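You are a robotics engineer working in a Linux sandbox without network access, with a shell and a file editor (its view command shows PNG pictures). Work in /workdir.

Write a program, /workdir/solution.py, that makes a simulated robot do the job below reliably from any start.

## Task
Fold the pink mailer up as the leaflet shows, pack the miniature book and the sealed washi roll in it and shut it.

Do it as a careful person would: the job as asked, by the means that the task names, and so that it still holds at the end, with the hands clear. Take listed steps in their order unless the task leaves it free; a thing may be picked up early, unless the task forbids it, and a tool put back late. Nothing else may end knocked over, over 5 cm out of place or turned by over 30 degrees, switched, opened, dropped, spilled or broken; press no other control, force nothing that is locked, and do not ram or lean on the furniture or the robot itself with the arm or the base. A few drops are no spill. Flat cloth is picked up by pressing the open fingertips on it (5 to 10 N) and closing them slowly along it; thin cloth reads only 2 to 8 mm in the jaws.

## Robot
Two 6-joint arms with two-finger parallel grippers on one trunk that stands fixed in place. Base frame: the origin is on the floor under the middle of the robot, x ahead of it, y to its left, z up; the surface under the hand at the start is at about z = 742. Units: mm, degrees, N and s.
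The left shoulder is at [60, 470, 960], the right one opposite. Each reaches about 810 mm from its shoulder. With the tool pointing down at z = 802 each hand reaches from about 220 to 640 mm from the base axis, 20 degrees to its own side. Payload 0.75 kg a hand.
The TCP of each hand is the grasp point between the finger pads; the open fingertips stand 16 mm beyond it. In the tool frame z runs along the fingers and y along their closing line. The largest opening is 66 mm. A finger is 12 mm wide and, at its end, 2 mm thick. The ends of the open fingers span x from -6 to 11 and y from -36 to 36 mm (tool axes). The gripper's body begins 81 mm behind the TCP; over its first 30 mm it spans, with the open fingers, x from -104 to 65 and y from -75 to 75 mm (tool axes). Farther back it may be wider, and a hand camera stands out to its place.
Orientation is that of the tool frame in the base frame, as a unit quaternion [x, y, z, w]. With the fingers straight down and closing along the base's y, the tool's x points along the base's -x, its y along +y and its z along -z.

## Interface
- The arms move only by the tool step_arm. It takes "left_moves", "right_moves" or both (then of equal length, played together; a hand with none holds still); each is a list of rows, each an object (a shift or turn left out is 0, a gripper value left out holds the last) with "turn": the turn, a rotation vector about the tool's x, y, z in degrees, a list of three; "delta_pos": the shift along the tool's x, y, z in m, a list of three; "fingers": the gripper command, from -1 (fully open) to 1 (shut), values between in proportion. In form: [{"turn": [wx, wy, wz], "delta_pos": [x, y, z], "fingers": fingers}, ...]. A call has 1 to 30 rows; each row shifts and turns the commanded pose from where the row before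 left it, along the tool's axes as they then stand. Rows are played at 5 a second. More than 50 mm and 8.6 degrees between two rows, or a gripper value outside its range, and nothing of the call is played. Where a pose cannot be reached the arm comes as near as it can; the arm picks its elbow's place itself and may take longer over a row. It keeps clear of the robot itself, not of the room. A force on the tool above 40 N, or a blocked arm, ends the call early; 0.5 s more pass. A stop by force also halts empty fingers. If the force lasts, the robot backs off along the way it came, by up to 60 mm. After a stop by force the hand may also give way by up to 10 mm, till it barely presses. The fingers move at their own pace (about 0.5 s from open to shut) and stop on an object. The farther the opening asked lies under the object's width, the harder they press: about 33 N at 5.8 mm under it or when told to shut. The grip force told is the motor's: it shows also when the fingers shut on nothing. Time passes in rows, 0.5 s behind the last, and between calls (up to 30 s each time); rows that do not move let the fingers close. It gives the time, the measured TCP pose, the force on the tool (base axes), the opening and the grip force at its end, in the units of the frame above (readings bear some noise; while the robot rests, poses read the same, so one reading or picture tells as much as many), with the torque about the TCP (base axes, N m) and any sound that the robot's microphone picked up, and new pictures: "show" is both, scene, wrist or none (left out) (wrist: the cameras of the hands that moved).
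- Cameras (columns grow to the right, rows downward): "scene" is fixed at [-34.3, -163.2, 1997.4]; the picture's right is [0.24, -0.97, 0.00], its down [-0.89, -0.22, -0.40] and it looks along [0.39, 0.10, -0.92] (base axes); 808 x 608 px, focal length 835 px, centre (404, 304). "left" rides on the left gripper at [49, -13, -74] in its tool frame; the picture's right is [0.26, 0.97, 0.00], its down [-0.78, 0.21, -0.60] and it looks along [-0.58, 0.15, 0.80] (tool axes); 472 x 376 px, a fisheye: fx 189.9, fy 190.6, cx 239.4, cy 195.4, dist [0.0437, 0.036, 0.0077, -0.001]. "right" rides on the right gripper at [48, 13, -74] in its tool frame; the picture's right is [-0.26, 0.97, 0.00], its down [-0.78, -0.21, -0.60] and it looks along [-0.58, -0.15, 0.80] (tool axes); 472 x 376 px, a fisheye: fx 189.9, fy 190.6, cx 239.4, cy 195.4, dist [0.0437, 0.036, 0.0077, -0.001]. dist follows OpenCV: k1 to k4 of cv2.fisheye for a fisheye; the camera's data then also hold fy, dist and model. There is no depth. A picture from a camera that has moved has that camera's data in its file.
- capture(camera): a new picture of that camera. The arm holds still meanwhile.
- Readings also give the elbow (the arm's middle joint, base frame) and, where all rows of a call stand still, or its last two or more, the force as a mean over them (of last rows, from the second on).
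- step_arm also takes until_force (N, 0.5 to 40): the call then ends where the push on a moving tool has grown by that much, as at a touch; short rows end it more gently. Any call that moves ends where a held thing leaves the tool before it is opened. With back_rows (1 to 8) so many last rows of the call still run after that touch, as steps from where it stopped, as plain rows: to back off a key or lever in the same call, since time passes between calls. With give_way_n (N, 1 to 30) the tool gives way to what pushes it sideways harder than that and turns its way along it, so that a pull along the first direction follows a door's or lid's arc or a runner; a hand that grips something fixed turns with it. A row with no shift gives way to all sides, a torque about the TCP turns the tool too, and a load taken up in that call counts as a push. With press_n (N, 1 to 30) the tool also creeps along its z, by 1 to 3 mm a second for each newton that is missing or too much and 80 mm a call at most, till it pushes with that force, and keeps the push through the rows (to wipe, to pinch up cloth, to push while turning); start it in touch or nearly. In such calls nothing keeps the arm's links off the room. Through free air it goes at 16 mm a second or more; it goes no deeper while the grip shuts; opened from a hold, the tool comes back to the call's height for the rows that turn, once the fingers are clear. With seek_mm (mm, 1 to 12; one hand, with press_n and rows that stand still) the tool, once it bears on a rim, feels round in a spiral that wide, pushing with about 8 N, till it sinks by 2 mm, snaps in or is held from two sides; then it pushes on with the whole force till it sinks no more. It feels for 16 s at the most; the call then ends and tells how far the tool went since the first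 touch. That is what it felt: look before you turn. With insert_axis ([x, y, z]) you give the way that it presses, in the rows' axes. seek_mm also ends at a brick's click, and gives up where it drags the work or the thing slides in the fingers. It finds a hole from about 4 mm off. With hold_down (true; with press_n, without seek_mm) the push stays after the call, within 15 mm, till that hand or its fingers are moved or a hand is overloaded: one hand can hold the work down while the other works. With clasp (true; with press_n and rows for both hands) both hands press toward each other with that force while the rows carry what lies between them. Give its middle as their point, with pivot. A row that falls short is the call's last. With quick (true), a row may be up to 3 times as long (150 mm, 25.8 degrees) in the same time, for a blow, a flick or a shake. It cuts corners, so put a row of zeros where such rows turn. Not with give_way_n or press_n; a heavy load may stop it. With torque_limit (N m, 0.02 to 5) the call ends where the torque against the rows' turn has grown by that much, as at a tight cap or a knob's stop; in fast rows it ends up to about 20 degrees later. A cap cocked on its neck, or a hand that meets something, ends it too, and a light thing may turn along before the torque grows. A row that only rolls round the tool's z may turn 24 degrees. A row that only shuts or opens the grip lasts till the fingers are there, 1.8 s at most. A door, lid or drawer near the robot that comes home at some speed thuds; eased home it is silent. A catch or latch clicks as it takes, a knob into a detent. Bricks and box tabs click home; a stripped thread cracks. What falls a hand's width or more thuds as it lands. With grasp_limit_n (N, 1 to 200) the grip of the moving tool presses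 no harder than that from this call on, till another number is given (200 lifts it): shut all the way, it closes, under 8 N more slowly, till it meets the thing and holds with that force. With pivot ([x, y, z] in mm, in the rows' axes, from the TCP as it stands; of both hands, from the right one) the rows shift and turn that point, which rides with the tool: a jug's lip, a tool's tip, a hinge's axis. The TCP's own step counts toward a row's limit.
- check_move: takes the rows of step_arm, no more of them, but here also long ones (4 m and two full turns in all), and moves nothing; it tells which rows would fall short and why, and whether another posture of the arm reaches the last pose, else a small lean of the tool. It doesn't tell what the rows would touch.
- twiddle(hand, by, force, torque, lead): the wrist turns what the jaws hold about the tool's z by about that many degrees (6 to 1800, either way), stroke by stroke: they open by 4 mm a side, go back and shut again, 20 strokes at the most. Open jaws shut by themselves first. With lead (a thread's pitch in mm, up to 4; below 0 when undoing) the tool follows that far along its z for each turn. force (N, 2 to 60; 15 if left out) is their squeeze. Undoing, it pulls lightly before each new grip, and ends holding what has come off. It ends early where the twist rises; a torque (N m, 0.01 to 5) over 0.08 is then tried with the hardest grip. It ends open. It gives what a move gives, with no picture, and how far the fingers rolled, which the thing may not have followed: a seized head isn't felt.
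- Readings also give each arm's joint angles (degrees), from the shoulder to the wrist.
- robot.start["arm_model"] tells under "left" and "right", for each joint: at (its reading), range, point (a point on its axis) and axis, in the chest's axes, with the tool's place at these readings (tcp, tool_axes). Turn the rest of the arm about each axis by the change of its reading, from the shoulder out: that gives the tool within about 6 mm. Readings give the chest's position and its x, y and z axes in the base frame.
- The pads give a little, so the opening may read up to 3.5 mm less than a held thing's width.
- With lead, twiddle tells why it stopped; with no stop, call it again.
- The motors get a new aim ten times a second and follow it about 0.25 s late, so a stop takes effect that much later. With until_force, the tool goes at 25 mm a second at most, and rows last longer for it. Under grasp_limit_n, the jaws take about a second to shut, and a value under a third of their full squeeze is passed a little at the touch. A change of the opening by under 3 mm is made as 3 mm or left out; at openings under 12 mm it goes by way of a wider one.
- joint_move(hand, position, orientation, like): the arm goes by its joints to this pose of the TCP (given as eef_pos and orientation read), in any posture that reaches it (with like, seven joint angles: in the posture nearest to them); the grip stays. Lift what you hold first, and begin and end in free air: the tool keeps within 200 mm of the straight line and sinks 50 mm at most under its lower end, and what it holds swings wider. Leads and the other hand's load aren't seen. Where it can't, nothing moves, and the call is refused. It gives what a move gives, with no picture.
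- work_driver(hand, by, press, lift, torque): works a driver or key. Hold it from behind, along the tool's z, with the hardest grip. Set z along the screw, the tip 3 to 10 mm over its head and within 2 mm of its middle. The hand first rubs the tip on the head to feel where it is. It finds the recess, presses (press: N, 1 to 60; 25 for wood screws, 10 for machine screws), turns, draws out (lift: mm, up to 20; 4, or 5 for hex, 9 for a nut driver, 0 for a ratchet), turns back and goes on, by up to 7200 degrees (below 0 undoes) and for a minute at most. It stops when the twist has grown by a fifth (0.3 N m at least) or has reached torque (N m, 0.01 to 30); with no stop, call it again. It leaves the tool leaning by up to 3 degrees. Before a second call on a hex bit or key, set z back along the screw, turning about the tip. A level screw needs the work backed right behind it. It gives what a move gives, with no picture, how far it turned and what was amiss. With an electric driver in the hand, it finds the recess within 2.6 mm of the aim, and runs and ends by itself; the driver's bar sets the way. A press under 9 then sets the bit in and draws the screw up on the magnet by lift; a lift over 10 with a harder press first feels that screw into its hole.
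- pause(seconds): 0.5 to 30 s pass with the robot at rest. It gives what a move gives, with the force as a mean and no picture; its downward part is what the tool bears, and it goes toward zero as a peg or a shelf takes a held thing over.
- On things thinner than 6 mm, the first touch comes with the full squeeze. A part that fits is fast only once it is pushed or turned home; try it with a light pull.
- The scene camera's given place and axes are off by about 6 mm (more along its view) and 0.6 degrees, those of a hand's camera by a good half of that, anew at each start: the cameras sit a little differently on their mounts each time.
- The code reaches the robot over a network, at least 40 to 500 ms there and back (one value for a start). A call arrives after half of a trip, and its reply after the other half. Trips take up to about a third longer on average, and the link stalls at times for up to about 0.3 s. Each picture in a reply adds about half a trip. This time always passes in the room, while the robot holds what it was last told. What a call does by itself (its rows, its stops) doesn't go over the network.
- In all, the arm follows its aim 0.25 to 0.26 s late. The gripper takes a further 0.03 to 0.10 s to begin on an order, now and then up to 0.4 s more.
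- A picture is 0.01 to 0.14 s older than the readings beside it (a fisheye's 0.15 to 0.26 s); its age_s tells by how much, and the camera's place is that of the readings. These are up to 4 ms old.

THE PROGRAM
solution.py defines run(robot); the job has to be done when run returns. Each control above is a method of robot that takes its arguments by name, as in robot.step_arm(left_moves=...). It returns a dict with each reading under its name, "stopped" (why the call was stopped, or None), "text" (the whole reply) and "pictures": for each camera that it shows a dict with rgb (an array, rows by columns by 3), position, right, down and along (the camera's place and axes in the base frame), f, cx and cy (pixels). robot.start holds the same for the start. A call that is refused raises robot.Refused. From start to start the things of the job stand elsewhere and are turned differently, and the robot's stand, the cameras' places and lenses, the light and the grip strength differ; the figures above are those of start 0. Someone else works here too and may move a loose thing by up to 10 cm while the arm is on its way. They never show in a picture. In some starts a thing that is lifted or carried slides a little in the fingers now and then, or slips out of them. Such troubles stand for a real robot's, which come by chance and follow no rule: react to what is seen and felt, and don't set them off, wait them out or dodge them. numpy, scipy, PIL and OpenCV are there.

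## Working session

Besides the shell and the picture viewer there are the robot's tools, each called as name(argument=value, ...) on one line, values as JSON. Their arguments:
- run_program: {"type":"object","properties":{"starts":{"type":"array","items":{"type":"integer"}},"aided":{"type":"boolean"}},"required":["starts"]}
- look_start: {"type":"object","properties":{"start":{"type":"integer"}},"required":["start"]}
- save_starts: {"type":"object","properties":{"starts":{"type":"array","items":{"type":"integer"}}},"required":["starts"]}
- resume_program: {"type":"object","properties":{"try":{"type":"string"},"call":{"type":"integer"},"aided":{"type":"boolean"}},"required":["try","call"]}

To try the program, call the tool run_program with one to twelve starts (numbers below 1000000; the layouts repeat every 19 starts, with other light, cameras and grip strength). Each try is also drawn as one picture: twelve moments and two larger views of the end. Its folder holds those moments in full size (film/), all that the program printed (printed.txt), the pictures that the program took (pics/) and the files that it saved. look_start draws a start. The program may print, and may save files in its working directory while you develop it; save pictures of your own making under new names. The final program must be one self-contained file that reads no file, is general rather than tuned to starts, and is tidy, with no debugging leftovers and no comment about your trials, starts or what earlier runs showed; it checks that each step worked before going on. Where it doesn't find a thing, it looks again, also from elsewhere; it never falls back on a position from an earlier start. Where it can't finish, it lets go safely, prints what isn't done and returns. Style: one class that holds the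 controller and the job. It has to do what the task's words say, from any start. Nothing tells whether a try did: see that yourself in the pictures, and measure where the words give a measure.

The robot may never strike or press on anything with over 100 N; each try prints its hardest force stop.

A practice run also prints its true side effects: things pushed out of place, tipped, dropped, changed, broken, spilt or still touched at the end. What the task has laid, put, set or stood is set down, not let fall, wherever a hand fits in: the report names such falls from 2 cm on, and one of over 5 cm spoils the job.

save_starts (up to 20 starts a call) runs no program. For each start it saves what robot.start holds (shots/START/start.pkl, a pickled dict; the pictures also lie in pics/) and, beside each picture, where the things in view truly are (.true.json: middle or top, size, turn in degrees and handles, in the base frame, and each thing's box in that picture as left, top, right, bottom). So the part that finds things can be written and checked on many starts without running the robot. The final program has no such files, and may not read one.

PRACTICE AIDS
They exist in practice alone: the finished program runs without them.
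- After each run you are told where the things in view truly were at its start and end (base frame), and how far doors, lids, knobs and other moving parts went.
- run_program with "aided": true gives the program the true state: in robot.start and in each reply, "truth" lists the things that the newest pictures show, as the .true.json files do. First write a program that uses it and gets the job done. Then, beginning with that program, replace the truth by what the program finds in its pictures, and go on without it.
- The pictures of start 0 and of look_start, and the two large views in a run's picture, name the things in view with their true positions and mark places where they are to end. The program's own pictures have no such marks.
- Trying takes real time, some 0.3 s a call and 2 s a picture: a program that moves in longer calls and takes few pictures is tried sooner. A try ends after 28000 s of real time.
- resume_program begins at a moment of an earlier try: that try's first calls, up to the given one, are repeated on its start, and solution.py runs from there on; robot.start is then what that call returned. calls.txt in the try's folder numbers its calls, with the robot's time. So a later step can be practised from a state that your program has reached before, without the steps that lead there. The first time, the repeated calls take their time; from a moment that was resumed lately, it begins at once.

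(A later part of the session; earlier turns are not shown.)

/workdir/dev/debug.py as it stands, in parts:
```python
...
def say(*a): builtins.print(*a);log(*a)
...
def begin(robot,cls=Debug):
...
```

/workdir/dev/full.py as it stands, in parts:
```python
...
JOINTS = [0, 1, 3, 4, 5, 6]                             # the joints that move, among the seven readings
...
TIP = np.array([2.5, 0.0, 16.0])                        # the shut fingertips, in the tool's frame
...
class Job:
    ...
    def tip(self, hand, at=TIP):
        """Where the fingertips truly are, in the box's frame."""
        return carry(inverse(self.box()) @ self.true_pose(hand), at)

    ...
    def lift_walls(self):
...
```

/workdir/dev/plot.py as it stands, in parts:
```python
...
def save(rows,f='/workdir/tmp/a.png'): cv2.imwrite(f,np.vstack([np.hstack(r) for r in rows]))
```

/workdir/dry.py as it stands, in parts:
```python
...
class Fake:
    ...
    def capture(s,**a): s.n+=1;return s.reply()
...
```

```bash
cd /workdir && sed -n 1060,1352p dev/full.py; cat dev/debug.py; cat drv.py build.py
```

```text
        bent = self.state[SLOT[f'{hand} inner']]
        edge = inner((0, 0, bent), 57, 1.3)
        low = outside(edge - inward * 10, 40, past=(edge[2] - 2) / sin(72))
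        self.travel(hand, shifted(low, UP * 70))
        low = self.land(hand, low)
        depth = (edge[2] - carry(low[0], TIP)[2] + 20 * cos(72) - 1.5) / sin(72)
        self.move(speed=3, rest=1, **{hand: [outside(edge - inward * 10, 40, past=depth), outside(edge, 40, inward * 3, depth)]})
        self.note(f'low {depth:.1f}', hand, 2)  #D
        for angles in ((10, 0, bent), (22, 1, bent), (35, 5, bent + 1), (48, 11, bent + 3)):
            self.move(speed=6, rest=1, **{hand: outside(inner(angles, 57, 1.3), 40, inward * 2.5 + UP, depth)})
            self.note(str(np.round(angles)), hand, 2)  #D
        for angles, opening in (((60, 13, 45), 34), ((76, 13, 55), 30), ((89, 13, 65), 28)):
            push = 2 * (inward * sin(sum(angles)) + UP * cos(sum(angles)))
            self.move(speed=6, rest=1, **{hand: outside(inner(angles, 42, 2.5), opening, push)})
            self.note(str(np.round(angles)), hand, 1 if opening == 28 else 2)  #D
        self.move(speed=8, **{hand: [outside(inner(angles, 42, 2.5), 34) for angles in ((75, 8, 60), (55, 4, 45), (40, 0, 35))]})
        self.move(speed=10, **{hand: shifted(self.here(hand), UP * 40)})
        self.move(**{hand: shifted(self.here(hand), UP * 10 - inward * 60)})
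        self.doubt(1, 1, **{f'{hand} outer': (44, 6), f'{hand} top': (4, 6), f'{hand} inner': (38, 10)})

    def crease_top(self, hand):
        """Push a side wall upright and press its top strip down over the ears with the flank of the shut fingers."""
        side, holder = SIDE[hand], OTHER[hand]
        inward = -V * side

        def prod(angles, push=0, press=0, off=3):
            angles = (*angles[:2], min(angles[2], 180 - angles[0] - angles[1]))
            elevation = np.interp(angles[0], [44, 76], [44, 27])
            return pushing(leaning(self.on_inner(hand, angles, 2, 5, off), 90 * side, elevation, -90 * side), inward * push - UP * press)

        start, hold = prod((44, 0, 40), off=14), self.here(holder)
        self.travel(hand, shifted(start, UP * 60 - inward * 40))
        self.move(speed=8, rest=1, free=True, **{hand: [shifted(start, UP * 15), start]})
        for angles, push, press in (((60, 3, 40), 1, 0), ((76, 6, 42), 2, 1), ((90, 10, 45), 4, 3),
                                    ((90, 35, 50), 8, 12), ((90, 75, 45), 8, 20), ((90, 92, 40), 7, 23)):
            brace = pushing(hold, -UP * 16 - inward * max(0, push - press / 4 - 3))
            self.move(speed=5, rest=1, **{hand: prod(angles, push, press), holder: brace})
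            self.note(f'{angles}', hand, 1 if press > 15 else 2)  #D
            if press > 15 and self.now[hand + '_ft_force'][2] > 20:
                break
        self.move(speed=5, **{hand: [prod((90, 85, 40), 3, 6), prod((88, 50, 40), 0, 0, 6), prod((66, 50, 40), 0, 0, 14)]})
        self.move(speed=10, **{hand: shifted(self.here(hand), UP * 35 - inward * 65)})
        self.doubt(2, 1, **{f'{hand} outer': (45, 6), f'{hand} top': (50, 10), f'{hand} inner': (42, 10)})

    def seat_wall(self, hand):
        """Stand a side wall up, bring its inner panel down between the jaws and push its tabs home."""
        side = SIDE[hand]
        inward = -V * side

        def jaws(away, z, opening, twist, lean, tilt=0):
            back = unit(UP - U * np.tan(np.radians(lean)) - inward * np.tan(np.radians(tilt)))
            along = unit(U - back * back[0])
            square = unit(inward - back * (back @ inward) - along * (along @ inward))
            face = square * cos(twist) + along * sin(twist)
            return finger([-face[0] * opening / 2, side * away, z], back, face, opening, along * cos(twist) - square * sin(twist))

        def corner(angle, twist, off=0):
            away = 89.3 + 59.2 * cos(angle) + 5.5 * sin(twist) + off
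            return jaws(away, 59.2 * sin(angle) - 6.7, 62, twist, 27, np.interp(angle, [45, 90], [8, 0]))

        self.travel(hand, shifted(corner(42, 88, 12), UP * 40 - inward * 70))
        self.move(speed=8, rest=1, free=True, **{hand: corner(42, 88, 12)})
        for angle, twist, force in ((55, 85, 1), (72, 78, 2), (90, 68, 3)):
            self.move(speed=5, rest=1, **{hand: pushing(corner(angle, twist), force * (inward * sin(angle) + UP * cos(angle)))})
            self.note(f'{angle}', hand, 2)  #D
        for step in ((92.5, 52, 50, 40, 24), (89.5, 50, 44, 0, 15), (89.5, 36, 40, 0, 10), (89.5, 23, 33, 0, 8), (89.5, 14, 27, 0, 8)):
            self.move(speed=5, rest=1, **{hand: pushing(jaws(*step), inward * 2)})
            self.note(f'{step}', hand, 2)  #D
        self.clicks = 0
        self.move(speed=2, rest=4, squeeze=200, **{hand: jaws(84.5, 18, 0, 0, 8)})
        self.note('pinched', hand)  #D
        for z, force, squeeze in ((18, 0, 14), (16, 8, 14), (13, 14, 14), (11, 18, 14), (11, 24, 14), (11, 28, 14), (11, 28, 20)):
            if self.clicks > 1 or self.now[hand + '_opening'] > 12:
                break
            self.move(speed=2, rest=2, squeeze=squeeze, **{hand: pushing(jaws(84.5, z, 0, 0, 8), -UP * force)})
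            self.note(f'drag {force}', hand, 2)  #D
        self.move(speed=3, rest=2, **{hand: [jaws(84.5, 12, 0, 0, 8), jaws(99.5, 14, 30, 0, 8)]})
        self.move(speed=15, **{hand: jaws(99.5, 80, 30, 0, 8)})
        self.move(**{hand: shifted(self.here(hand), UP * 25 - inward * 75)})
        if self.clicks:
            self.locked.add(hand)
            seated = {'outer': 90, 'top': 82, 'inner': 98, 'front ear': 90, 'back ear': 90}
            self.doubt(3, 2, front=(90, 1.5), back=(89, 1.5), **{f'{hand} {part}': (a, 2) for part, a in seated.items()})
        else:
            self.doubt(3, 2, **{f'{hand} outer': (60, 20), f'{hand} top': (50, 10), f'{hand} inner': (65, 20)})

    # ------------------------------------------------------------------ the lid

    def crease_tuck(self, hand):
        """Take the tuck flap by its side and roll it round its crease."""
        side = SIDE[hand]

        def grip(angle, opening):
            return spot(self.panel('tuck', angle) @ aim([244, side * 58, CARD / 2], [-sin(15), -side * cos(15), 0], U), opening)

        self.travel(hand, drawn_back(grip(0, 50), 70))
        self.move(speed=12, rest=1, free=True, **{hand: grip(0, 50)})
        self.move(speed=3, rest=4, squeeze=200, **{hand: grip(0, 0)})
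        self.note('shut', hand)  #D
        self.move(speed=10, rest=1, **{hand: [grip(a, 0) for a in np.linspace(15, 135, 9)]})
        self.note('rolled', hand)  #D
        self.move(speed=12, rest=1, **{hand: [grip(a, 0) for a in (114, 93, 72)]})
        self.move(speed=4, rest=2, **{hand: grip(72, 24)})
        self.move(speed=15, **{hand: drawn_back(grip(72, 24), 110)})
        self.doubt(2, 1, tuck=(71, 6), lid=(0, 3))

    def crease_wing(self, hand):
        """Lead one fingertip round a wing's crease, then pinch the wing toward the lid."""
        name, side = hand + ' wing', SIDE[hand]

        def jaws(inner, outer, v):
            return finger([inner, side * v, 106], [0, side * cos(15), sin(15)], U, max(outer - inner, 0), -UP)

        def prod(angle, off=2.0):
            point = carry(self.panel(name, angle), [160, side * 113, CARD / 2 - off])
            return angle, jaws(point[0], 62, side * point[1])

        start = prod(0, 22)[1]
        self.travel(hand, drawn_back(start, 50))
        self.move(speed=12, rest=1, free=True, **{hand: start})
        self.sweep(hand, name, [prod(a) for a in np.linspace(10, 130, 7)], 1, limit=5)
        self.move(speed=4, rest=1, **{hand: pushing(jaws(28, 56, 42), -V * side * 2)})
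        self.move(speed=2, rest=3, squeeze=20, **{hand: pushing(jaws(42, 55, 42), -V * side * 2)})
        self.note('pinched', hand)  #D
        self.move(speed=6, **{hand: [jaws(26, 59, 46), jaws(18, 61, 66), jaws(18, 61, 92)]})
        self.move(speed=15, **{hand: drawn_back(self.here(hand), 70)})
        self.doubt(2, 1, lid=(0, 3), **{name: (90, 6)})

    def shut_lid(self, hand):
        """Straddle the fold between lid and tuck, lead the tuck in behind the front wall and press the lid home."""
        def on_lid(lid, u):
            return carry(self.panel('lid', lid), [u, -20, CARD / 2 - 2])

        def axes(lean):
            back, across = np.array([-sin(lean), 0, cos(lean)]), np.array([cos(lean), 0, sin(lean)])
            return back, across, turn(across * -25) @ back

        def roof(lid, tuck, reach, push=0):
            front = carry(self.panel('tuck', tuck, lid=lid), [217.6 + reach, -20, CARD / 2 - 2])
            corner, hinge = on_lid(lid, 217.6), on_lid(lid, 113)
            back, across, lying = axes(lid * 0.45)
            rear = corner + (hinge - corner) * max(0, ((front - corner) @ back) / ((hinge - corner) @ back))
            waypoint = finger(front, lying, across, min((rear - front) @ across + 1, OPEN), V)
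            return pushing(waypoint, -UP * push * sin(lid + 30) - U * 2 * cos(lid) * (push > 0))

        def press(lid, lean, push):
            _, across, lying = axes(lean)
            return pushing(finger(on_lid(lid, 193), lying, -across, 60, V), -UP * push)

        start = roof(0, self.state[SLOT['tuck']], 40)
        start = gaping(shifted(start, U * (OPEN - start[1]) / 2), OPEN)
        self.travel(hand, shifted(start, UP * 40))
        self.move(speed=10, rest=1, free=True, **{hand: shifted(start, UP * 12)})
        for step in ((0, 95, 42, 2), (3, 112, 42, 3), (18, 112, 38, 4), (33, 112, 34, 4), (48, 112, 30, 4), (60, 112, 26, 4), (69, 110, 22, 4)):
            self.move(speed=6, rest=1, **{hand: roof(*step)})
            self.note(f'{step}', hand, 2)  #D
        for step in ((70, 31, 4), (78, 22, 5), (85, 14, 6), (90, 10, 10)):
            self.move(speed=3, rest=2, **{hand: press(*step)})
            self.note(f'{step}', hand, 1 if step[0] > 86 else 2)  #D
        self.move(speed=3, rest=2, **{hand: [press(90, 10, 0), press(84, 10, 0)]})
        self.move(speed=8, rest=2, **{hand: shifted(self.here(hand), UP * 60)})
        self.stand_by(hand)
        self.doubt(6, 3, lid=(91, 2), tuck=(88, 2))

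    # ------------------------------------------------------------------ the job

    def fold(self, name, least, step, hand, *arguments):
        """Work on a crease with a step until it is seen to rest at `least` degrees or more."""
        place = self.state[:3].copy()
        for _ in range(2):
            before = self.state[SLOT[name]]
            if before >= least or not self.lies_at(place, 25, 10):
                break
            try:
                step(hand, *arguments)
            except RuntimeError as trouble:
                print(f'At the {name} panel: {trouble}.')
                self.doubt(5, 3, **{name: (before, 20)})
                self.back_off(hand)
            self.look(name)
        if self.state[SLOT[name]] < least:
            raise RuntimeError(f'the {name} panel does not stay folded')

    def bend_edges(self):
        self.slide_blank()
        self.fold('left inner', 8, self.lever, 'left', 'left inner', -33, 40)
        self.fold('right inner', 8, self.lever, 'right', 'right inner', 0, 45)

    def lift_walls(self):
        walls = [wall for wall in ('back', 'front') if self.state[SLOT[wall]] < 30]
        self.slide_blank(22, 5)
        for wall in walls:
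            self.fold(f'right {wall} ear', 8, self.lever, 'right', f'right {wall} ear', 0, 36)
        self.travel('right', leaning([40, -190, 110], -90, 60, 90, OPEN))
        holds = {'back': leaning([-15, 20, CARD + 1.5], 170, 55, 90), 'front': leaning([10, 35, CARD + 1.5], 80, 60, 90)}
        for wall in walls:
            self.hold_down('left', holds[wall], 15)
            self.fold(wall, 30, self.lift_wall, 'right', wall)
            self.rise('left', 70)
        self.stand_by('left')

    def crease_walls(self):
        self.slide_blank()
        self.hold_side_flap()
        self.fold('back', 76, self.crease_back_wall, 'right')
        self.fold('front', 76, self.crease_front_wall, 'right')

    def hold_side_flap(self):
        if not self.push['left'].any():
            self.hold_down('left', leaning([0, 144, CARD + 1.5], 90, 50, 180, OPEN), 22)

    def right_ears(self):
        self.hold_side_flap()
        for wall in ('back', 'front'):
            self.fold(f'right {wall} ear', 65, self.fold_ear, 'right', wall)
        self.rise('left', 90)
        self.doubt(3, 2)
        self.look()

    def left_ears(self):
        self.hold_front('right', FOLDING_PLACE - [0, 8, 0])
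        for wall in ('back', 'front'):
            self.fold(f'left {wall} ear', 65, self.fold_ear, 'left', wall)

    def side_wall(self, hand):
        self.hold_front(OTHER[hand], FOLDING_PLACE + [0, -8 if hand == 'left' else 25, 0])
        self.fold(f'{hand} outer', 25, self.raise_wall, hand)
        self.fold(f'{hand} top', 25, self.crease_top, hand)
        for _ in range(2):
            if hand not in self.locked:
                self.seat_wall(hand)
                self.look(f'{hand} outer')
        if hand not in self.locked or self.state[SLOT[f'{hand} outer']] < 75:
            self.locked.discard(hand)
            raise RuntimeError(f'the tabs of the {hand} wall do not click home')
        if hand == 'right':
            self.drag(PACKING_PLACE, 3)
        self.let_go(OTHER[hand])

    def crease_flaps(self, hand):
        self.hold_side(OTHER[hand])
        self.fold('tuck', 55, self.crease_tuck, hand)
        self.fold(f'{hand} wing', 75, self.crease_wing, hand)
        self.let_go(OTHER[hand])

    def close(self):
        self.stand_by('right')
        self.fold('lid', 84, self.shut_lid, 'left')

    def free_hands(self):
        """Put down whatever is held and take both hands away from the box."""
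        for name, thing in THINGS.items():
            with suppress(RuntimeError, self.robot.Refused):
                if self.grasps(name):
                    self.put_back(name)
                self.taken.pop(name, None)
                self.back_off(thing['hand'])

    def stages(self):
        return (('find the blank', self.calibrate), ('move the book out of the way', self.put_book_aside),
                ('bend the edges of the blank', self.bend_edges), ('lift the front and back walls', self.lift_walls),
                ('stand them up', self.crease_walls), ('turn in the right ears', self.right_ears),
                ('turn in the left ears', self.left_ears), ('lock the left wall', self.side_wall, 'left'),
                ('lock the right wall', self.side_wall, 'right'), ('pack the roll', self.pack, 'roll'),
                ('pack the book', self.pack, 'book'), ('fold the tuck and right wing', self.crease_flaps, 'right'),
                ('fold the left wing', self.crease_flaps, 'left'), ('shut the lid', self.close))

    def attempt(self, step, *arguments):
        """Do a stage of the job; where it goes amiss, free the hands, look again and try anew. Tells whether it worked."""
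        for tries in range(3):
            try:
                if tries:
                    self.doubt(5, 3)
                    self.look()
                step(*arguments)
                return True
            except (RuntimeError, self.robot.Refused) as trouble:
                print(f'Trouble: {trouble}.')
                self.free_hands()
        return False

    def run(self):
        stages = self.stages()
        for k, (_, *step) in enumerate(stages):
            if not self.attempt(*step):
                print('Not done: ' + '; '.join(stage[0] for stage in stages[k:]) + '.')
                return
        print('The mailer is folded, packed and shut.')


def run(robot):
    Job(robot).run()
import pickle,os,glob,json,traceback,sys
from full import *
from scipy.spatial import cKDTree
np.set_printoptions(precision=1,suppress=True,linewidth=200)
class Wrap:
    def __init__(s,r,n=0): s.r=r;s.start=r.start;s.Refused=r.Refused;s.n=n;s.truth={};s.heard=[]
    def __getattr__(s,k):
        f=getattr(s.r,k)
        def g(**a):
            s.n+=1;o=f(**a)
            if o.get('heard'): print(f'   <{s.n}> HEARD',o['heard'])
            for t in o.get('truth',None) or []: s.truth[t['name']]=dict(t,n=s.n)
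            return o
        return g
import builtins,full
def say(*a): builtins.print(*a);log(*a)
def log(*a):
    with open('log.txt','a') as f: builtins.print(*a,file=f)
print=log;full.print=lambda *a:(log if 'left the tool' in str(a) and 'STOPPED' in str(a) else say)(*a)
def short(n): return n.replace('pink mailer ','').replace('wall top','top').replace(' wall','').replace('lid wing','wing').replace(' flap','')
def ab(n): return n.replace('left ','L').replace('right ','R').replace('front ear','fe').replace('back ear','be').replace('outer','o').replace('inner','i').replace('top','t').replace('wing','w')
class Debug(Job):
    LEVEL=1;TRUTH=True
    def audit(s): pass
    def angles(s,fresh=1):
        return {short(k):v['now'] for k,v in s.robot.truth.items() if 'now' in v and v['n']>s.robot.n-fresh}
    def told(s,fresh=1):
        a=s.angles(fresh);m=s.robot.truth.get('pink mailer')
        skip=lambda k:abs(a[k]-s.shown.get(k,0))<2.5
        t=' '.join(f'{ab(k)}={a[k]:.0f}' for k in PANELS if k in a and not skip(k))
        s.shown.update({k:v for k,v in a.items() if not skip(k)})
        return t+(' @%.0f,%.0f y%.0f'%(*m['centre'][:2],m['yaw']+90)+(f" t{m['tilt']}" if m['tilt']>1 else '') if m and m['n']>s.robot.n-fresh else '')
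    def note(s,label,hand,level=1):
        op=s.now[hand+'_opening'];t=''
        if level<=s.LEVEL and s.TRUTH: s.robot.capture(camera=hand);t=s.told()
        line=f"{' '*level}({s.robot.n}) {label} {s.tip(hand)} op{op} F{(s.box()[:3,:3].T@s.now[hand+'_ft_force']).round().astype(int)} {t}"
        print(line.replace('[ ','[').replace('  ',' ') if level==1 else '~'+line)
    def keep(s,picture,reply):
        if not getattr(s,'dump',0): return
        p=dict(reply['pictures'][picture['name']])
        pickle.dump(dict(name=picture['name'],picture=p,now={k:v for k,v in s.now.items() if k not in('pictures','truth')},state=s.state.copy(),spread=s.spread.copy(),
                         truth={k:dict(v) for k,v in s.robot.truth.items()},n=s.robot.n,chain=s.chain,where=[f.name for f in traceback.extract_stack()[-6:-2]]),open(f'view{s.robot.n:03}{picture["name"][0]}.pkl','wb'))
    def scanned(s,*a): pass
    def looked(s,fits,creases=()):
        a=s.angles(3);d=' '.join(f'{ab(k)}{s.state[SLOT[k]]:.0f}/{a[k]:.0f}' for k in a if k in SLOT and k not in creases and abs(s.state[SLOT[k]]-a[k])>8)
        who=[f.name for f in traceback.extract_stack()][-3]
        c=' '.join(f"{ab(k)}:{s.state[SLOT[k]]:.0f}/{a.get(k,np.nan):.0f}" for k in creases)
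        m=s.robot.truth.get('pink mailer');e=s.state[:3]-[*m['centre'][:2],m['yaw']+90] if m else 0
        print(f' ({s.robot.n}) {who}',c,'n'+','.join(str(f[0]) for f in fits),'e%.0f,%.0f,%.0f'%tuple(e) if m else '',s.told(3),'| off '+d if d else '')
    def peek(s,hand):
        s.view(hand)
        if s.TRUTH: s.view('scene')
        print(f' ({s.robot.n}) after',traceback.extract_stack()[-2].name,s.told(2))
    def found(s,label,name,score,place):
        t=[v for k,v in s.robot.truth.items() if k.endswith(name) and 'centre' in v and ('miniature' in k or 'washi' in k)]
        print(f' ({s.robot.n})',label,name,round(score,2),np.array(place),*((t[0]['centre'],t[0]['yaw'],t[0]['tilt']) if t else ()))
    def mark(s,name):
        r=s.robot;s.now=r.pause(seconds=.5)
        d={k:v for k,v in s.__dict__.items() if k not in('robot','now')}
        key=f"{s.now['clock']}_{s.now['left_eef_pos']}_{s.now['right_eef_pos']}".replace(' ','')
        pickle.dump((name,r.n,d),open(f'/workdir/marks/{key}.pkl','wb'));print('MARK',name,'call',r.n,'t',round(s.now['clock']));builtins.print(name,r.n,end='; ')
def begin(robot,cls=Debug):
    s=robot.start
    if s['clock']==0:
        j=cls(Wrap(robot));j.shown={};return j,None
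    def dist(f):
        c,l,r=map(eval,os.path.basename(f)[:-4].split('_'))
        return abs(c-s['clock'])*3+np.linalg.norm(np.r_[l,r]-np.r_[s['left_eef_pos'],s['right_eef_pos']])
    f=min(glob.glob('/workdir/marks/*.pkl'),key=dist)
    name,n,d=pickle.load(open(f,'rb'));print('RESUME',name,round(dist(f),1))
    j=cls.__new__(cls);j.__dict__.update(d);j.robot=Wrap(robot,n);j.now=s
    return j,name
NAMES='cal aside bend lift crease rears lears lwall rwall roll book rflaps lflaps close'.split()
def go(robot,until=None,level=0,dump=1,truth=True,once=False):
    j,at=begin(robot);j.LEVEL=level;j.dump=dump;j.TRUTH=truth
    for name,(_,*step) in list(zip(NAMES,j.stages()))[NAMES.index(at) if at else 0:]:
        if name!=at and name!=NAMES[0]: j.mark(name)
        if name==until: break
        if once:
            try: step[0](*step[1:])
            except RuntimeError as e: say('FAILED',e,[f.name for f in traceback.extract_tb(e.__traceback__)][1:]);break
        elif not j.attempt(*step): say('GAVE UP at',name);break
    j.robot.capture(camera='scene');j.shown={};say('END',j.told())
def trace(j,hand='right',scene=False):
    """Print the truth after every move."""
    old=j.move
    def move(*a,**k):
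        old(*a,**k);j.robot.capture(camera='scene' if scene else hand)
        print(f'  ({j.robot.n})',traceback.extract_stack()[-2].name,traceback.extract_stack()[-2].lineno,*[f"{h[0]}{j.tip(h)} F{np.round(j.now[h+'_ft_force'])}" for h in HANDS if h in k],j.told())
    j.move=move
import sys; sys.path.insert(0,'/workdir/dev')
from debug import *
def run(robot): go(robot)
import re
s=open('/workdir/dev/full.py').read()
s=''.join(l for l in s.splitlines(True) if not l.rstrip().endswith('#D'))
open('/workdir/solution.py','w').write(s);compile(s,'solution.py','exec');print(len(s.splitlines()),'lines; longest',max(map(len,s.splitlines())))
```

```bash
cd /workdir && grep -v '^~' runs/067_start0/log.txt | tail -50; echo ------; sed -n 90,125p runs/067_start0/calls.txt | cut -c1-260
```

```text
 (19) near book 0.84 [ 460. -276.   -6.] [458.0, -277.0, 751.0] -5.0 0
 (22) taken [184.1 -248.6  5.6] op51.3 F[-1 0 5] 
 (26) down [ 36.9 -444.   5.9] op51.3 F[3 1 10] 
 (33) put_book_aside  n251,118,121 e2,1,1  @341,9 y-15 
MARK bend call 34 t 60
 (41) hold_down  n218,122 e2,1,1  @341,9 y-15 
 (47) hold_down  n196 e2,1,1  @341,9 y-15 
 (51) drag  n198 e2,1,0  @367,-82 y-4 
 (55) drag  n198 e2,1,0  @368,-88 y-3 
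 (59) drag  n208 e2,1,1  @365,-96 y-1 
 (68) slide_blank  n251,113,118 e2,1,-0  @366,-96 y0 
 (76) tilted [ 0.7 170.8 23.3] op58.9 F[-1 4 18] 
 (81) fold Li:16/12 n237,197,116 e2,1,0 Li=12 @361,-98 y-2 
 (88) tilted [ -0. -167.8  24.1] op59.7 F[-1 -4 18] 
 (93) fold Ri:18/16 n208,205,65 e2,2,0 Ri=16 @360,-92 y-1 
MARK lift call 94 t 168
 (101) tilted [79.6 -98.5 17.8] op52.1 F[-5 -7 19] 
 (106) fold Rbe:14/16 n216,203,100 e3,1,1 Rbe=16 @360,-89 y-1 
 (113) tilted [-80.2 -98.9 18.2] op50.8 F[-2 -7 18] 
 (118) fold Rfe:21/17 n183,205,150 e2,0,-0 Rfe=17 @362,-85 y-1 
 (126) hold_down  n226,165 e2,1,-0  @363,-86 y-1 
 (144) fold back:45/43 n222,88 e2,1,-0 back=43 @362,-86 y-1 
 (153) hold_down  n217,100 e2,1,-0  @363,-87 y-1 
   STOPPED stopped in row 12 (right hand): the force on the tool passed its limit at 45 N (the readin
At the front panel: stopped in row 12 (right hand): the force on the tool passed its limit at 45 N (the readings are from after the stop); the commanded pose is now the measured one.
 (165) fold front:2/0 n224,89 e2,1,-0  @363,-88 y-1 
   STOPPED stopped in row 9 (right hand): the force on the tool passed its limit at 47 N (the reading
At the front panel: stopped in row 9 (right hand): the force on the tool passed its limit at 47 N (the readings are from after the stop); the commanded pose is now the measured one.
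 (177) fold front:3/0 n226,88 e2,1,-0  @363,-88 y-1 
Trouble: the front panel does not stay folded.
 (189) attempt  n253,99,95 e2,1,1  @363,-86 y-2 
 (198) hold_down  n227,124 e2,0,1  @363,-86 y-2 
   STOPPED stopped in row 9 (right hand): the force on the tool passed its limit at 51 N (the reading
At the front panel: stopped in row 9 (right hand): the force on the tool passed its limit at 51 N (the readings are from after the stop); the commanded pose is now the measured one.
 (210) fold front:4/0 n227,86 e2,0,1  @363,-86 y-2 
   STOPPED stopped in row 9 (right hand): the force on the tool passed its limit at 51 N (the reading
At the front panel: stopped in row 9 (right hand): the force on the tool passed its limit at 51 N (the readings are from after the stop); the commanded pose is now the measured one.
 (222) fold front:4/0 n228,87 e2,1,1  @363,-87 y-2 
Trouble: the front panel does not stay folded.
 (234) attempt  n253,98,96 e2,0,1  @363,-85 y-2 
 (243) hold_down  n227,125 e1,1,1  @364,-86 y-2 
   STOPPED stopped in row 11 (right hand): the force on the tool passed its limit at 52 N (the readin
At the front panel: stopped in row 11 (right hand): the force on the tool passed its limit at 52 N (the readings are from after the stop); the commanded pose is now the measured one.
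 (255) fold front:5/0 n226,87 e1,0,1  @364,-86 y-2 
   STOPPED stopped in row 10 (right hand): the force on the tool passed its limit at 48 N (the readin
At the front panel: stopped in row 10 (right hand): the force on the tool passed its limit at 48 N (the readings are from after the stop); the commanded pose is now the measured one.
 (267) fold front:5/0 n226,88 e1,1,1  @364,-86 y-2 
Trouble: the front panel does not stay folded.
GAVE UP at lift
END Li=12 Rfe=17 Rbe=18 Ri=16 @364,-84 y-2
------
90 166.2 s step_arm
91 166.2 s capture
92 166.4 s capture
93 166.5 s capture
94 168.5 s pause
95 170.4 s step_arm
96 171.6 s step_arm
97 173.2 s step_arm
98 175.8 s step_arm
99 177.8 s step_arm
100 184.8 s step_arm
101 188.4 s step_arm
102 190.4 s step_arm
103 193.4 s step_arm
104 193.4 s capture
105 193.6 s capture
106 193.7 s capture
107 196.9 s step_arm
108 198.1 s step_arm
109 199.7 s step_arm
110 202.3 s step_arm
111 204.3 s step_arm
112 211.3 s step_arm
113 215.4 s step_arm
114 217.2 s step_arm
115 220.2 s step_arm
116 220.2 s capture
117 220.4 s capture
118 220.5 s capture
119 223.4 s step_arm
120 227.2 s step_arm
121 228.4 s step_arm
122 229.8 s step_arm
123 231.3 s step_arm
124 232.7 s step_arm
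125 232.8 s capture
```

```bash
cd /workdir && awk '/MARK crease/,/MARK lwall/' runs/067_start7/log.txt | cut -c1-200
```

```text
MARK crease call 172 t 312
 (179) hold_down  n210,124 e3,-0,-0  @369,-80 y0 
 (185) hold_down  n182 e3,0,-0  @369,-80 y0 
 (189) drag  n186 e3,1,-0  @368,-90 y-1 
 (193) drag  n185 e3,0,0  @366,-94 y-1 
 (202) slide_blank  n199,82,102 e3,-2,0  @366,-94 y-1 
 (209) hold_down  n201,98 e2,-1,-0  @368,-96 y0 
~  (212) 60 f0.5 b1.0 [101.8 -66.8  76.5] op0.0 F[ 8  2 -4] 
~  (213) 75 f1.2 b-0.5 [ 79.1 -65.   85.8] op0.0 F[ 8  3 -5] 
~  (214) 90 f0.9 b1.0 [ 57.8 -65.6  90.5] op0.0 F[ 8  3 -5] 
~  (215) 102 f1.4 b0.4 [ 38.5 -66.4  89.5] op0.0 F[ 8  3 -4] 
~  (216) 114 f1.6 b2.8 [ 25.2 -66.9  79.8] op0.0 F[8 2 0] 
~  (217) 126 f3.0 b-2.5 [ 11.7 -66.3  60. ] op0.0 F[ 7  1 -2] 
~  (218) 138 f2.7 b2.6 [ 10.2 -64.6  48.1] op0.0 F[6 2 1] 
~  (219) 148 f4.2 b9.3 [  7.4 -58.3  44.6] op0.0 F[ 4  2 10] 
~  (220) 158 f9.9 b14.7 [  4.1 -57.7  40.4] op0.0 F[ 4  1 19] 
~  (221) 166 f13.0 b18.5 [  1.8 -57.8  36.2] op0.0 F[ 0 -2 30] 
~  (222) 166 f13.0 b16.8 [  0.6 -57.8  34.9] op0.0 F[ 2  0 25] 
 (226) fold back:87/85 n185,119 e3,-1,-0 back=85 Lbe=-16 Rbe=-11 @368,-96 y0 
~  (230) 60 f0.5 b5.3 [-75.1  24.4  45.3] op26.9 F[-3 -1 -2] 
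~  (231) 75 f2.5 b2.0 [-58.   22.7  53.5] op26.9 F[ 1  5 -3] 
~  (232) 90 f3.3 b0.7 [-43.3  21.3  56.1] op26.9 F[ 1  6 -2] 
~  (233) 102 f3.5 b1.7 [-33.7  21.   55.7] op26.9 F[-4  2  4] 
~  (234) 114 f4.3 b1.0 [-22.3  22.   54.2] op26.9 F[-6 -3  4] 
~  (235) 126 f4.8 b-1.6 [-11.3  20.2  46.4] op26.5 F[-6 -3  4] 
~  (236) 138 f3.8 b0.6 [-5.7 19.8 40.1] op26.9 F[-6 -6  7] 
~  (237) 144 f4.2 b2.8 [-3.6 20.  37.8] op26.9 F[-8 -8 11] 
~  (238) 148 f6.4 b2.9 [-1.2 20.1 35.4] op26.9 F[-10  -9  16] 
~  (239) 152 f8.9 b3.3 [ 0.8 20.3 32.9] op26.9 F[-11 -11  20] 
~  (240) 156 f10.0 b4.5 [ 2.3 20.2 31.1] op27.3 F[-13 -10  24] 
 (245) fold front:101/84 n207,93 e4,-3,0 front=84 Lfe=-13 Rfe=-9 @369,-95 y0 
MARK rears call 246 t 428
~  (249) 0 f0.5 b0.6 [  61.1 -126.5   20.8] op5.9 F[ 6  1 -4] 
~  (250) 20 f0.9 b1.5 [  54.5 -125.9   20.4] op20.7 F[ 5  0 -4] 
~  (251) 38 f1.4 b1.8 [  48.2 -121.4   20.9] op32.0 F[ 6  0 -4] 
~  (252) 55 f2.1 b-0.3 [  42.6 -111.2   24.8] op40.6 F[ 0 -2  2] 
~  (253) 72 f2.0 b-2.0 [ 38.7 -98.9  34.4] op47.2 F[1 0 0] 
~  (254) 90 f1.2 b1.6 [ 40.1 -89.4  38.5] op50.3 F[-3 -2  3] 
~  (255) 106 f2.1 b-0.4 [ 39.9 -75.9  40.4] op47.2 F[-3 -2  2] 
~  (256) half [ 43.  -71.5  38.4] op27.3 F[-4 -2  2] 
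 (257) pinched [52. -71.5 40. ] op3.9 F[-3 -3 3] 
 (262) fold Rbe:89/94 n193,107 e3,-2,-0 Rbe=94 @368,-95 y0 
~  (265) 0 f0.5 b-0.5 [ -57.8 -126.6   20.6] op12.1 F[-3 -1  1] 
~  (266) 20 f0.2 b0.9 [ -51.5 -124.3   19.9] op25.7 F[-3 -2  2] 
~  (267) 38 f1.0 b2.0 [ -45.6 -119.3   18.9] op36.7 F[-3 -1  2] 
~  (268) 55 f3.0 b-2.4 [ -36.6 -106.9   25.3] op46.8 F[-1 -1 -3] 
~  (269) 72 f0.0 b1.3 [-36.4 -98.1  32.2] op55.0 F[-1 -1  3] 
~  (270) 90 f1.5 b-1.4 [-36.7 -82.9  35.6] op57.7 F[-2  0  3] 
~  (271) 106 f0.4 b0.7 [-35.8 -73.8  36.2] op57.7 F[-2 -1  2] 
~  (272) half [-44.4 -69.2  42.2] op25.0 F[0 1 2] 
 (273) pinched [-50.5 -69.4 40.3] op2.7 F[5 3 1] 
 (278) fold Rfe:88/14 n198,170 e3,-2,-0 Rfe=14 @368,-95 y0 
 (283) right_ears  n192,56,200 e4,-2,-0  @367,-95 y0 | off Rfe88/14
MARK lears call 284 t 481
 (288) held [-53.1 -36.9 39. ] op2.3 F[-2 -3 2] 
 (291) hold  n162,67 e4,-2,0 front=89 @369,-94 y0 | off Rfe88/14
 (296) drag  n176,60 e3,-1,1 back=82 @361,-100 y0 | off Rfe88/14
~  (299) 0 f0.5 b1.7 [ 62.8 125.5  20.3] op5.9 F[ 5 -3 -3] 
~  (300) 20 f1.0 b0.5 [ 54.5 124.2  20. ] op19.1 F[ 6 -3 -4] 
~  (301) 38 f1.1 b3.6 [ 52.  120.2  21.6] op30.8 F[ 4 -3 -4] 
~  (302) 55 f1.9 b-1.9 [ 44.8 108.3  29.7] op39.4 F[ 1 -1  1] 
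~  (303) 72 f1.4 b0.1 [ 42.8 100.   36.2] op45.2 F[1 0 2] 
~  (304) 90 f1.5 b-0.5 [39.7 87.2 42. ] op45.2 F[-3  4  2] 
~  (305) 106 f1.2 b-0.1 [42.3 76.5 42.8] op45.2 F[-4  5  2] 
~  (306) half [43.7 72.1 40.6] op31.6 F[-1  4  2] 
 (307) pinched [54.5 72.8 39.8] op4.3 F[-3 6 3] 
 (312) fold Lbe:87/93 n207,53 e3,-1,0 back=85 Lbe=93 @360,-100 y1 | off Rfe88/14
~  (315) 0 f0.5 b-0.3 [-59.2 127.1  20.8] op7.8 F[-3  3  3] 
~  (316) 20 f0.4 b0.1 [-52.2 123.7  21.1] op22.6 F[-3  4  3] 
~  (317) 38 f0.5 b0.7 [-46.4 117.9  21. ] op34.7 F[-3  5  2] 
~  (318) 55 f1.0 b0.3 [-40.8 109.   25.5] op43.7 F[-2  3  3] 
~  (319) 72 f1.3 b0.4 [-37.9  97.9  36.1] op49.5 F[-4  4  3] 
~  (320) 90 f1.8 b0.5 [-37.5  85.3  40.1] op52.6 F[-3  2  4] 
~  (321) 106 f2.2 b-1.0 [-38.1  72.6  41.8] op52.6 F[-2  4  3] 
~  (322) half [-41.8  69.   42.1] op25.0 F[ 1 -1  2] 
 (323) pinched [-50.3 66.4 41.9] op5.9 F[4 -7 -6] 
 (328) fold Lfe:88/92 n213,165 e3,-2,0 Lfe=92 @361,-101 y0 | off Rfe88/14
MARK lwall call 329 t 545
```

```bash
cd /workdir && awk '/fold back:45/,/fold front:3/' runs/067_start0/log.txt | cut -c1-200; sed -n 144,168p runs/067_start0/calls.txt | cut -c1-200; ls runs/067_start0 | head -30; ls runs/067_start0/film; echo; awk '/fold back:/,/fold front/' runs/065_start0/log.txt | head -30| cut -c1-200
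```

```text
 (144) fold back:45/43 n222,88 e2,1,-0 back=43 @362,-86 y-1 
 (153) hold_down  n217,100 e2,1,-0  @363,-87 y-1 
   STOPPED stopped in row 12 (right hand): the force on the tool passed its limit at 45 N (the readin
At the front panel: stopped in row 12 (right hand): the force on the tool passed its limit at 45 N (the readings are from after the stop); the commanded pose is now the measured one.
 (165) fold front:2/0 n224,89 e2,1,-0  @363,-88 y-1 
   STOPPED stopped in row 9 (right hand): the force on the tool passed its limit at 47 N (the reading
At the front panel: stopped in row 9 (right hand): the force on the tool passed its limit at 47 N (the readings are from after the stop); the commanded pose is now the measured one.
 (177) fold front:3/0 n226,88 e2,1,-0  @363,-88 y-1 
144 263.7 s capture
145 265.8 s step_arm
146 267.0 s step_arm
147 272.0 s step_arm
148 273.1 s step_arm
149 274.5 s step_arm
150 276.1 s step_arm
151 277.5 s step_arm
152 277.6 s capture
153 277.7 s capture
154 280.5 s step_arm
155 281.4 s step_arm
156 282.8 s step_arm
157 284.4 s step_arm
158 287.4 s step_arm
159 288.6 s step_arm
160 289.8 s step_arm
161 291.6 s step_arm
162 293.4 s step_arm
163 296.1 s step_arm
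164 296.2 s capture
165 296.4 s capture
166 299.4 s step_arm
167 300.4 s step_arm
168 301.7 s step_arm
calls.txt
film
film.png
log.txt
pics
printed.txt
solution.py
view003s.pkl
view004l.pkl
view004r.pkl
view005l.pkl
view005r.pkl
view006l.pkl
view006r.pkl
view007l.pkl
view007r.pkl
view008l.pkl
view008r.pkl
view009l.pkl
view009r.pkl
view013r.pkl
view014s.pkl
view017r.pkl
view019r.pkl
view031s.pkl
view032l.pkl
view033r.pkl
view040s.pkl
view041r.pkl
view047s.pkl
00_0s.png
01_31s.png
02_71s.png
03_93s.png
04_132s.png
05_188s.png
06_233s.png
07_315s.png
08_337s.png
09_390s.png
10_447s.png
11_487s.png

 (144) fold back:45/43 n219,79 e2,2,0 back=43 @361,-89 y-2 
 (153) hold_down  n207,92 e2,1,0  @361,-89 y-2 
~  (159) corner 0.8 87.3 [-95.2 -68.4  28.1] op65.9 F[ -3 -11   8] 
~  (160) 12 f2.0 b1.4 [-94.8 -68.7  35.7] op65.9 F[ -1  -1 -10] 
~  (161) 25 f3.4 b2.0 [-90.1 -69.2  43.8] op65.9 F[ -3  -3 -12] 
~  (162) 38 f4.9 b0.3 [-82.5 -70.   53. ] op65.9 F[ -3  -3 -12] 
~  (163) 50 f5.1 b-0.9 [-73.5 -70.9  60.6] op65.9 F[-6 -5 -4] 
~  (164) 62 f4.6 b-1.0 [-63.8 -71.9  65. ] op65.9 F[-7 -4 -3] 
~  (165) 75 f4.2 b0.2 [-54.4 -72.8  66.9] op65.9 F[-7 -6 -2] 
~  (166) 88 f4.3 b-1.5 [-42.1 -73.9  67.8] op65.9 F[-8 -5 -2] 
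~  (167) 100 f3.6 b-0.5 [-32.6 -75.4  65.8] op65.9 F[-7 -5 -2] 
 (171) fold front:40/39 n143,116 e2,2,0 front=39 @371,-87 y3 
 (226) fold back:86/84 n117,22 e4,1,0 back=84 Lbe=-13 Rbe=-8 @369,-97 y0 
~  (230) 60 f0.5 b6.9 [-76.   23.1  43.8] op25.9 F[-4  0 -3] 
~  (231) 75 f3.1 b0.6 [-56.3  22.8  52.4] op25.9 F[ 0  7 -3] 
~  (232) 90 f3.4 b1.2 [-43.8  22.1  54.9] op26.2 F[ 0  6 -3] 
~  (233) 102 f3.8 b1.3 [-33.5  21.7  55.2] op26.2 F[-3  1  3] 
~  (234) 114 f4.4 b1.5 [-23.2  22.4  53.4] op25.9 F[-5 -3  6] 
~  (235) 126 f5.2 b-1.5 [-11.9  18.3  45.7] op25.9 F[-4 -3  2] 
~  (236) 138 f4.3 b1.9 [-7.4 22.2 40.3] op25.9 F[-7 -4  6] 
~  (237) 144 f5.7 b4.4 [-5.9 25.8 38.2] op25.9 F[-8 -3 10] 
~  (238) 148 f9.3 b4.8 [-4.4 27.  35.6] op25.9 F[-9 -3 14] 
~  (239) 152 f10.0 b5.4 [-2.7 27.2 33.4] op25.9 F[-10  -3  17] 
~  (240) 156 f10.0 b6.5 [-1.3 27.  31.7] op25.9 F[-12  -6  19] 
 (245) fold front:88/nan n73,84 e4,2,0 Lfe=-10 Rfe=-4 @369,-97 y0 
```

```bash
cd /workdir && cat > solution.py <<'E'
import sys; sys.path.insert(0,'/workdir/dev')
from debug import *
def run(robot):
    j,at=begin(robot);j.LEVEL=0;j.dump=0;j.TRUTH=True
    old=j.lift_wall
    def lift(hand,wall):
        mv=j.move
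        def move(*a,**k):
            try: mv(*a,**k)
            finally:
                low=j.tip(hand,TIP+np.array([0,33,0])),j.tip(hand,TIP-np.array([0,33,0]))
                say(j.robot.n,traceback.extract_stack()[-2].name,min(low,key=lambda p:p[2]),j.now[hand+'_ft_force'],np.array(j.now[hand+'_joint angles'])[JOINTS]-j.plan[hand])
        j.move=move
        try: old(hand,wall)
        except RuntimeError:
            j.robot.capture(camera='scene');j.robot.capture(camera='right');raise SystemExit
        finally: del j.move
    j.lift_wall=lift
    try: j.lift_walls()
    except SystemExit: pass
E
```

```text
(no output)
```

resume_program(try="runs/067_start0", call=94, aided=true)

```text
start 0: the program ran to its end; ended at 316 s after 85 calls; force stops 1, the hardest at 41 N; side effects: mailer is still touched; picture: runs/068_start0/film.png
truly, at the start (base frame, mm): pink mailer middle [341.0, 9.0, 743.0], turned -105.0 degrees; miniature book middle [458.0, -277.0, 751.0], turned -5.0 degrees; pink mailer inside top [345.0, 8.0, 745.0], turned -105.0 degrees; sealed washi roll middle [524.0, 143.0, 750.0], turned -107.0 degrees; pink mailer left front ear middle [289.0, 135.0, 743.0], turned to -0.0 degrees (shut 90.0, open 0.0); pink mailer left outer wall middle [371.0, 123.0, 743.0], turned to -0.0 degrees (shut 90.0, open 0.0); pink mailer left wall top middle [379.0, 155.0, 743.0], turned to 0.0 degrees (shut 90.0, open 0.0); pink mailer left inner wall middle [387.0, 186.0, 743.0], turned to 0.0 degrees (shut 90.0, open 0.0); pink mailer right inner wall middle [294.0, -168.0, 743.0], turned to 0.0 degrees (shut 90.0, open 0.0); pink mailer right wall top middle [303.0, -137.0, 743.0], turned to 0.0 degrees (shut 90.0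, open 0.0); pink mailer right back ear middle [393.0, -117.0, 743.0], turned to 0.0 degrees (shut 90.0, open 0.0); folded blue t-shirt middle [369.0, 320.0, 773.0], turned -89.0 degrees; pink mailer front wall middle [260.0, 30.0, 743.0], turned to 0.0 degrees (shut 90.0, open 0.0); pink mailer right outer wall middle [311.0, -105.0, 743.0], turned to -0.0 degrees (shut 90.0, open 0.0); pink mailer left back ear middle [448.0, 93.0, 743.0], turned to 0.0 degrees (shut 90.0, open 0.0); pink mailer right lid wing middle [476.0, -128.0, 743.0], turned to 0.0 degrees (shut 90.0, open 0.0)
truly, at the end (base frame, mm): pink mailer middle [364.0, -87.0, 743.0], turned -90.0 degrees; miniature book middle [268.0, -431.0, 751.0], turned -90.0 degrees; pink mailer inside top [368.0, -87.0, 745.0], turned -90.0 degrees; sealed washi roll middle [524.0, 143.0, 750.0], turned -107.0 degrees; pink mailer right front ear middle [289.0, -188.0, 769.0], turned to 47.6 degrees (shut 90.0, open 0.0); pink mailer left outer wall middle [364.0, 31.0, 744.0], turned to 0.7 degrees (shut 90.0, open 0.0); pink mailer back wall middle [440.0, -87.0, 763.0], turned to 42.1 degrees (shut 90.0, open 0.0); pink mailer left back ear middle [439.0, 22.0, 763.0], turned to 0.6 degrees (shut 90.0, open 0.0); pink mailer right outer wall middle [364.0, -205.0, 744.0], turned to 0.0 degrees (shut 90.0, open 0.0); pink mailer front wall middle [283.0, -87.0, 753.0], turned to 19.3 degrees (shut 90.0, open 0.0); pink mailer left wall top middle [364.0, 64.0, 744.0], turned to 0.1 degrees (shut 90.0, open 0.0); pink mailer right wall top middle [364.0, -238.0, 744.0], turned to 0.3 degrees (shut 90.0, open 0.0); pink mailer left front ear middle [284.0, 22.0, 753.0], turned to 0.4 degrees (shut 90.0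, open 0.0); pink mailer right inner wall middle [364.0, -269.0, 752.0], turned to 16.3 degrees (shut 90.0, open 0.0); pink mailer left inner wall middle [364.0, 96.0, 751.0], turned to 11.7 degrees (shut 90.0, open 0.0); pink mailer lid middle [501.0, -87.0, 818.0], turned to -0.0 degrees (shut 90.0, open 0.0)
truly, parts that move: pink mailer left front ear turns from 90 (shut) to 0 (open) degrees: -0 at the start, -0 to 0.5 on the way, 0.4 at the end; pink mailer left outer wall turns from 90 (shut) to 0 (open) degrees: -0 at the start, -0.1 to 1 on the way, 0.7 at the end; pink mailer left wall top turns from 90 (shut) to 0 (open) degrees: 0 at the start, 0 to 8.6 on the way, 0.1 at the end; pink mailer left inner wall turns from 90 (shut) to 0 (open) degrees: 0 at the start, -0.1 to 35.7 on the way, 11.7 at the end; pink mailer right inner wall turns from 90 (shut) to 0 (open) degrees: 0 at the start, 0 to 41.9 on the way, 16.3 at the end; pink mailer right wall top turns from 90 (shut) to 0 (open) degrees: 0 at the start, 0 to 9.5 on the way, 0.3 at the end; pink mailer right back ear turns from 90 (shut) to 0 (open) degrees: 0 at the start, 0 to 42.4 on the way, 18.7 at the end; pink mailer front wall turns from 90 (shut) to 0 (open) degrees: 0 at the start, 0 to 52.4 on the way, 19.3 at the end
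, -9.6] [-0.1  0.2 -0.  -0.4  0.3  0.5]
136 sweep [ 81.5 -88.4  33.2] [6.2, -2.5, -1.2] [-0.1 -0.   0.1 -0.6 -0.1  0.4]
137 sweep [ 73.5 -88.3  38.7] [4.3, -4.6, -0.4] [-0.   0.1  0.  -0.4  0.1  0.5]
138 sweep [ 65.6 -88.2  41.8] [5.6, -4.4, 1.5] [ 0.   0.  -0.1 -0.5 -0.3  0.6]
139 sweep [ 54.5 -88.4  43.2] [6.2, -2.8, -4.3] [ 0.1 -0.2  0.3 -0.4 -0.5  0.7]
140 sweep [ 47.8 -89.   43.2] [9.0, -0.9, -6.3] [-0.2 -0.1 -0.1 -0.5 -0.5  0.5]
141 unwind [ 83.8 -89.4  33.2] [-1.4, -0.3, -3.5] [-0.3  0.3 -0.4 -0.6 -0.   0.4]
142 lift_wall [  88.  -174.    47.7] [4.7, 2.1, -4.3] [-0.1  0.1 -0.1 -0.3  0.   0. ]
154 travel [ -96.  -149.    71.7] [2.3, 0.2, -3.5] [-0.3  0.  -0.2 -0.2  0.1  0.2]
155 land [ -97.5 -149.7   22.9] [-2.0, -1.2, 2.6] [-0.1 -0.3 -0.3 -0.9 -0.7  0.9]
156 land [ -97.2 -149.3    8.2] [-1.3, -0.7, 3.0] [-0.1 -0.3 -0.3 -0.8 -0.7  0.9]
157 feel [ -99.2 -150.4    0.6] [-6.2, -7.9, 15.3] [-0.5 -0.3  0.3 -0.7 -0.   0.9]
158 lift_wall [-95.4 -99.6   0.9] [-3.6, -7.4, 8.5] [-1.  -0.   0.3 -0.1  0.1  0.2]
159 feel [-94.2 -88.2   0.8] [-1.6, -9.1, 6.7] [-0.9 -0.1  0.1 -0.2 -0.   0.5]
160 sweep [-96.6 -88.5   9.8] [-0.5, -0.2, -8.6] [-0.   0.  -0.1 -0.3 -0.2  0.3]
161 sweep [-95.2 -89.8  17.2] [-1.9, -1.4, -10.5] [ 0.   0.3 -0.2 -0.7 -0.4  0.6]
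162 sweep [-90.7 -89.5  25.5] [-5.1, -3.3, -8.8] [-0.   0.3 -0.2 -0.7 -0.2  1.1]
163 sweep [-79.2 -90.1  34.7] [-5.9, -3.6, -3.2] [-0.4 -0.1 -0.2 -0.2 -0.4  1.3]
164 sweep [-71.9 -89.7  39.6] [-7.1, -4.2, -1.5] [-0.3  0.1 -0.3 -0.2 -0.1  1. ]
165 sweep [-58.1 -88.6  45.8] [-3.5, -1.5, 1.7] [-0.6 -0.2 -0.5  0.3 -0.4  0.8]
166 sweep [-56.1 -87.1  45.7] [-2.9, -0.8, 1.1] [ 0.3 -0.1 -0.3 -0.2 -0.1  0.4]
167 sweep [-46.5 -87.1  45.2] [-3.4, -1.7, 1.3] [ 0.1  0.3 -0.6 -0.4  0.4  0.5]
168 unwind [-80.4 -91.3  35.6] [3.8, 0.0, -4.5] [-0.4 -0.3  0.2 -0.6 -0.2  0.4]
169 lift_wall [ -82.2 -172.4   51.1] [3.9, 1.7, -4.9] [-0.2 -0.1 -0.  -0.1 -0.   0. ]
172 travel [ -97.1 -148.9   71.5] [3.8, 0.3, -2.8] [-0.2  0.1 -0.2 -0.6  0.1  0.4]
173 land [ -98.  -149.3   22.1] [-3.2, -0.1, 2.4] [-0.2  0.2 -0.2 -0.6 -0.2  0.3]
174 land [ -98.4 -149.5    8.5] [-2.7, -1.2, 2.4] [-0.2 -0.2  0.  -0.5 -0.3  0.7]
175 feel [ -99.4 -150.2    0.4] [-4.6, -7.9, 14.7] [-0.6 -0.1  0.2 -0.8  0.3  0.8]
   STOPPED stopped in row 13 (right hand): the force on the tool passed its limit at 41 N (the readin
177 recover [ -96.  -109.5    1.2] [0.1, 0.1, 1.3] [0.  0.  0.  0.  0.1 0. ]
177 lift_wall [ -96.  -109.5    1.2] [0.1, 0.1, 1.3] [0.  0.  0.  0.  0.1 0. ]
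```

```bash
cd /workdir && ls runs/068_start0/pics | tail -4; python3 - <<'E'
from PIL import Image
import glob
f=sorted(glob.glob('/workdir/runs/068_start0/pics/*.png'))[-2:]
a=Image.open(f[0]).crop((200,200,700,608)).resize((1000,816));b=Image.open(f[1]).resize((944,752))
c=Image.new('RGB',(1944,816));c.paste(a,(0,0));c.paste(b,(1000,0));c.save('/workdir/tmp/a.png')
E
```

```text
213_scene.json
213_scene.png
214_right.json
214_right.png
```

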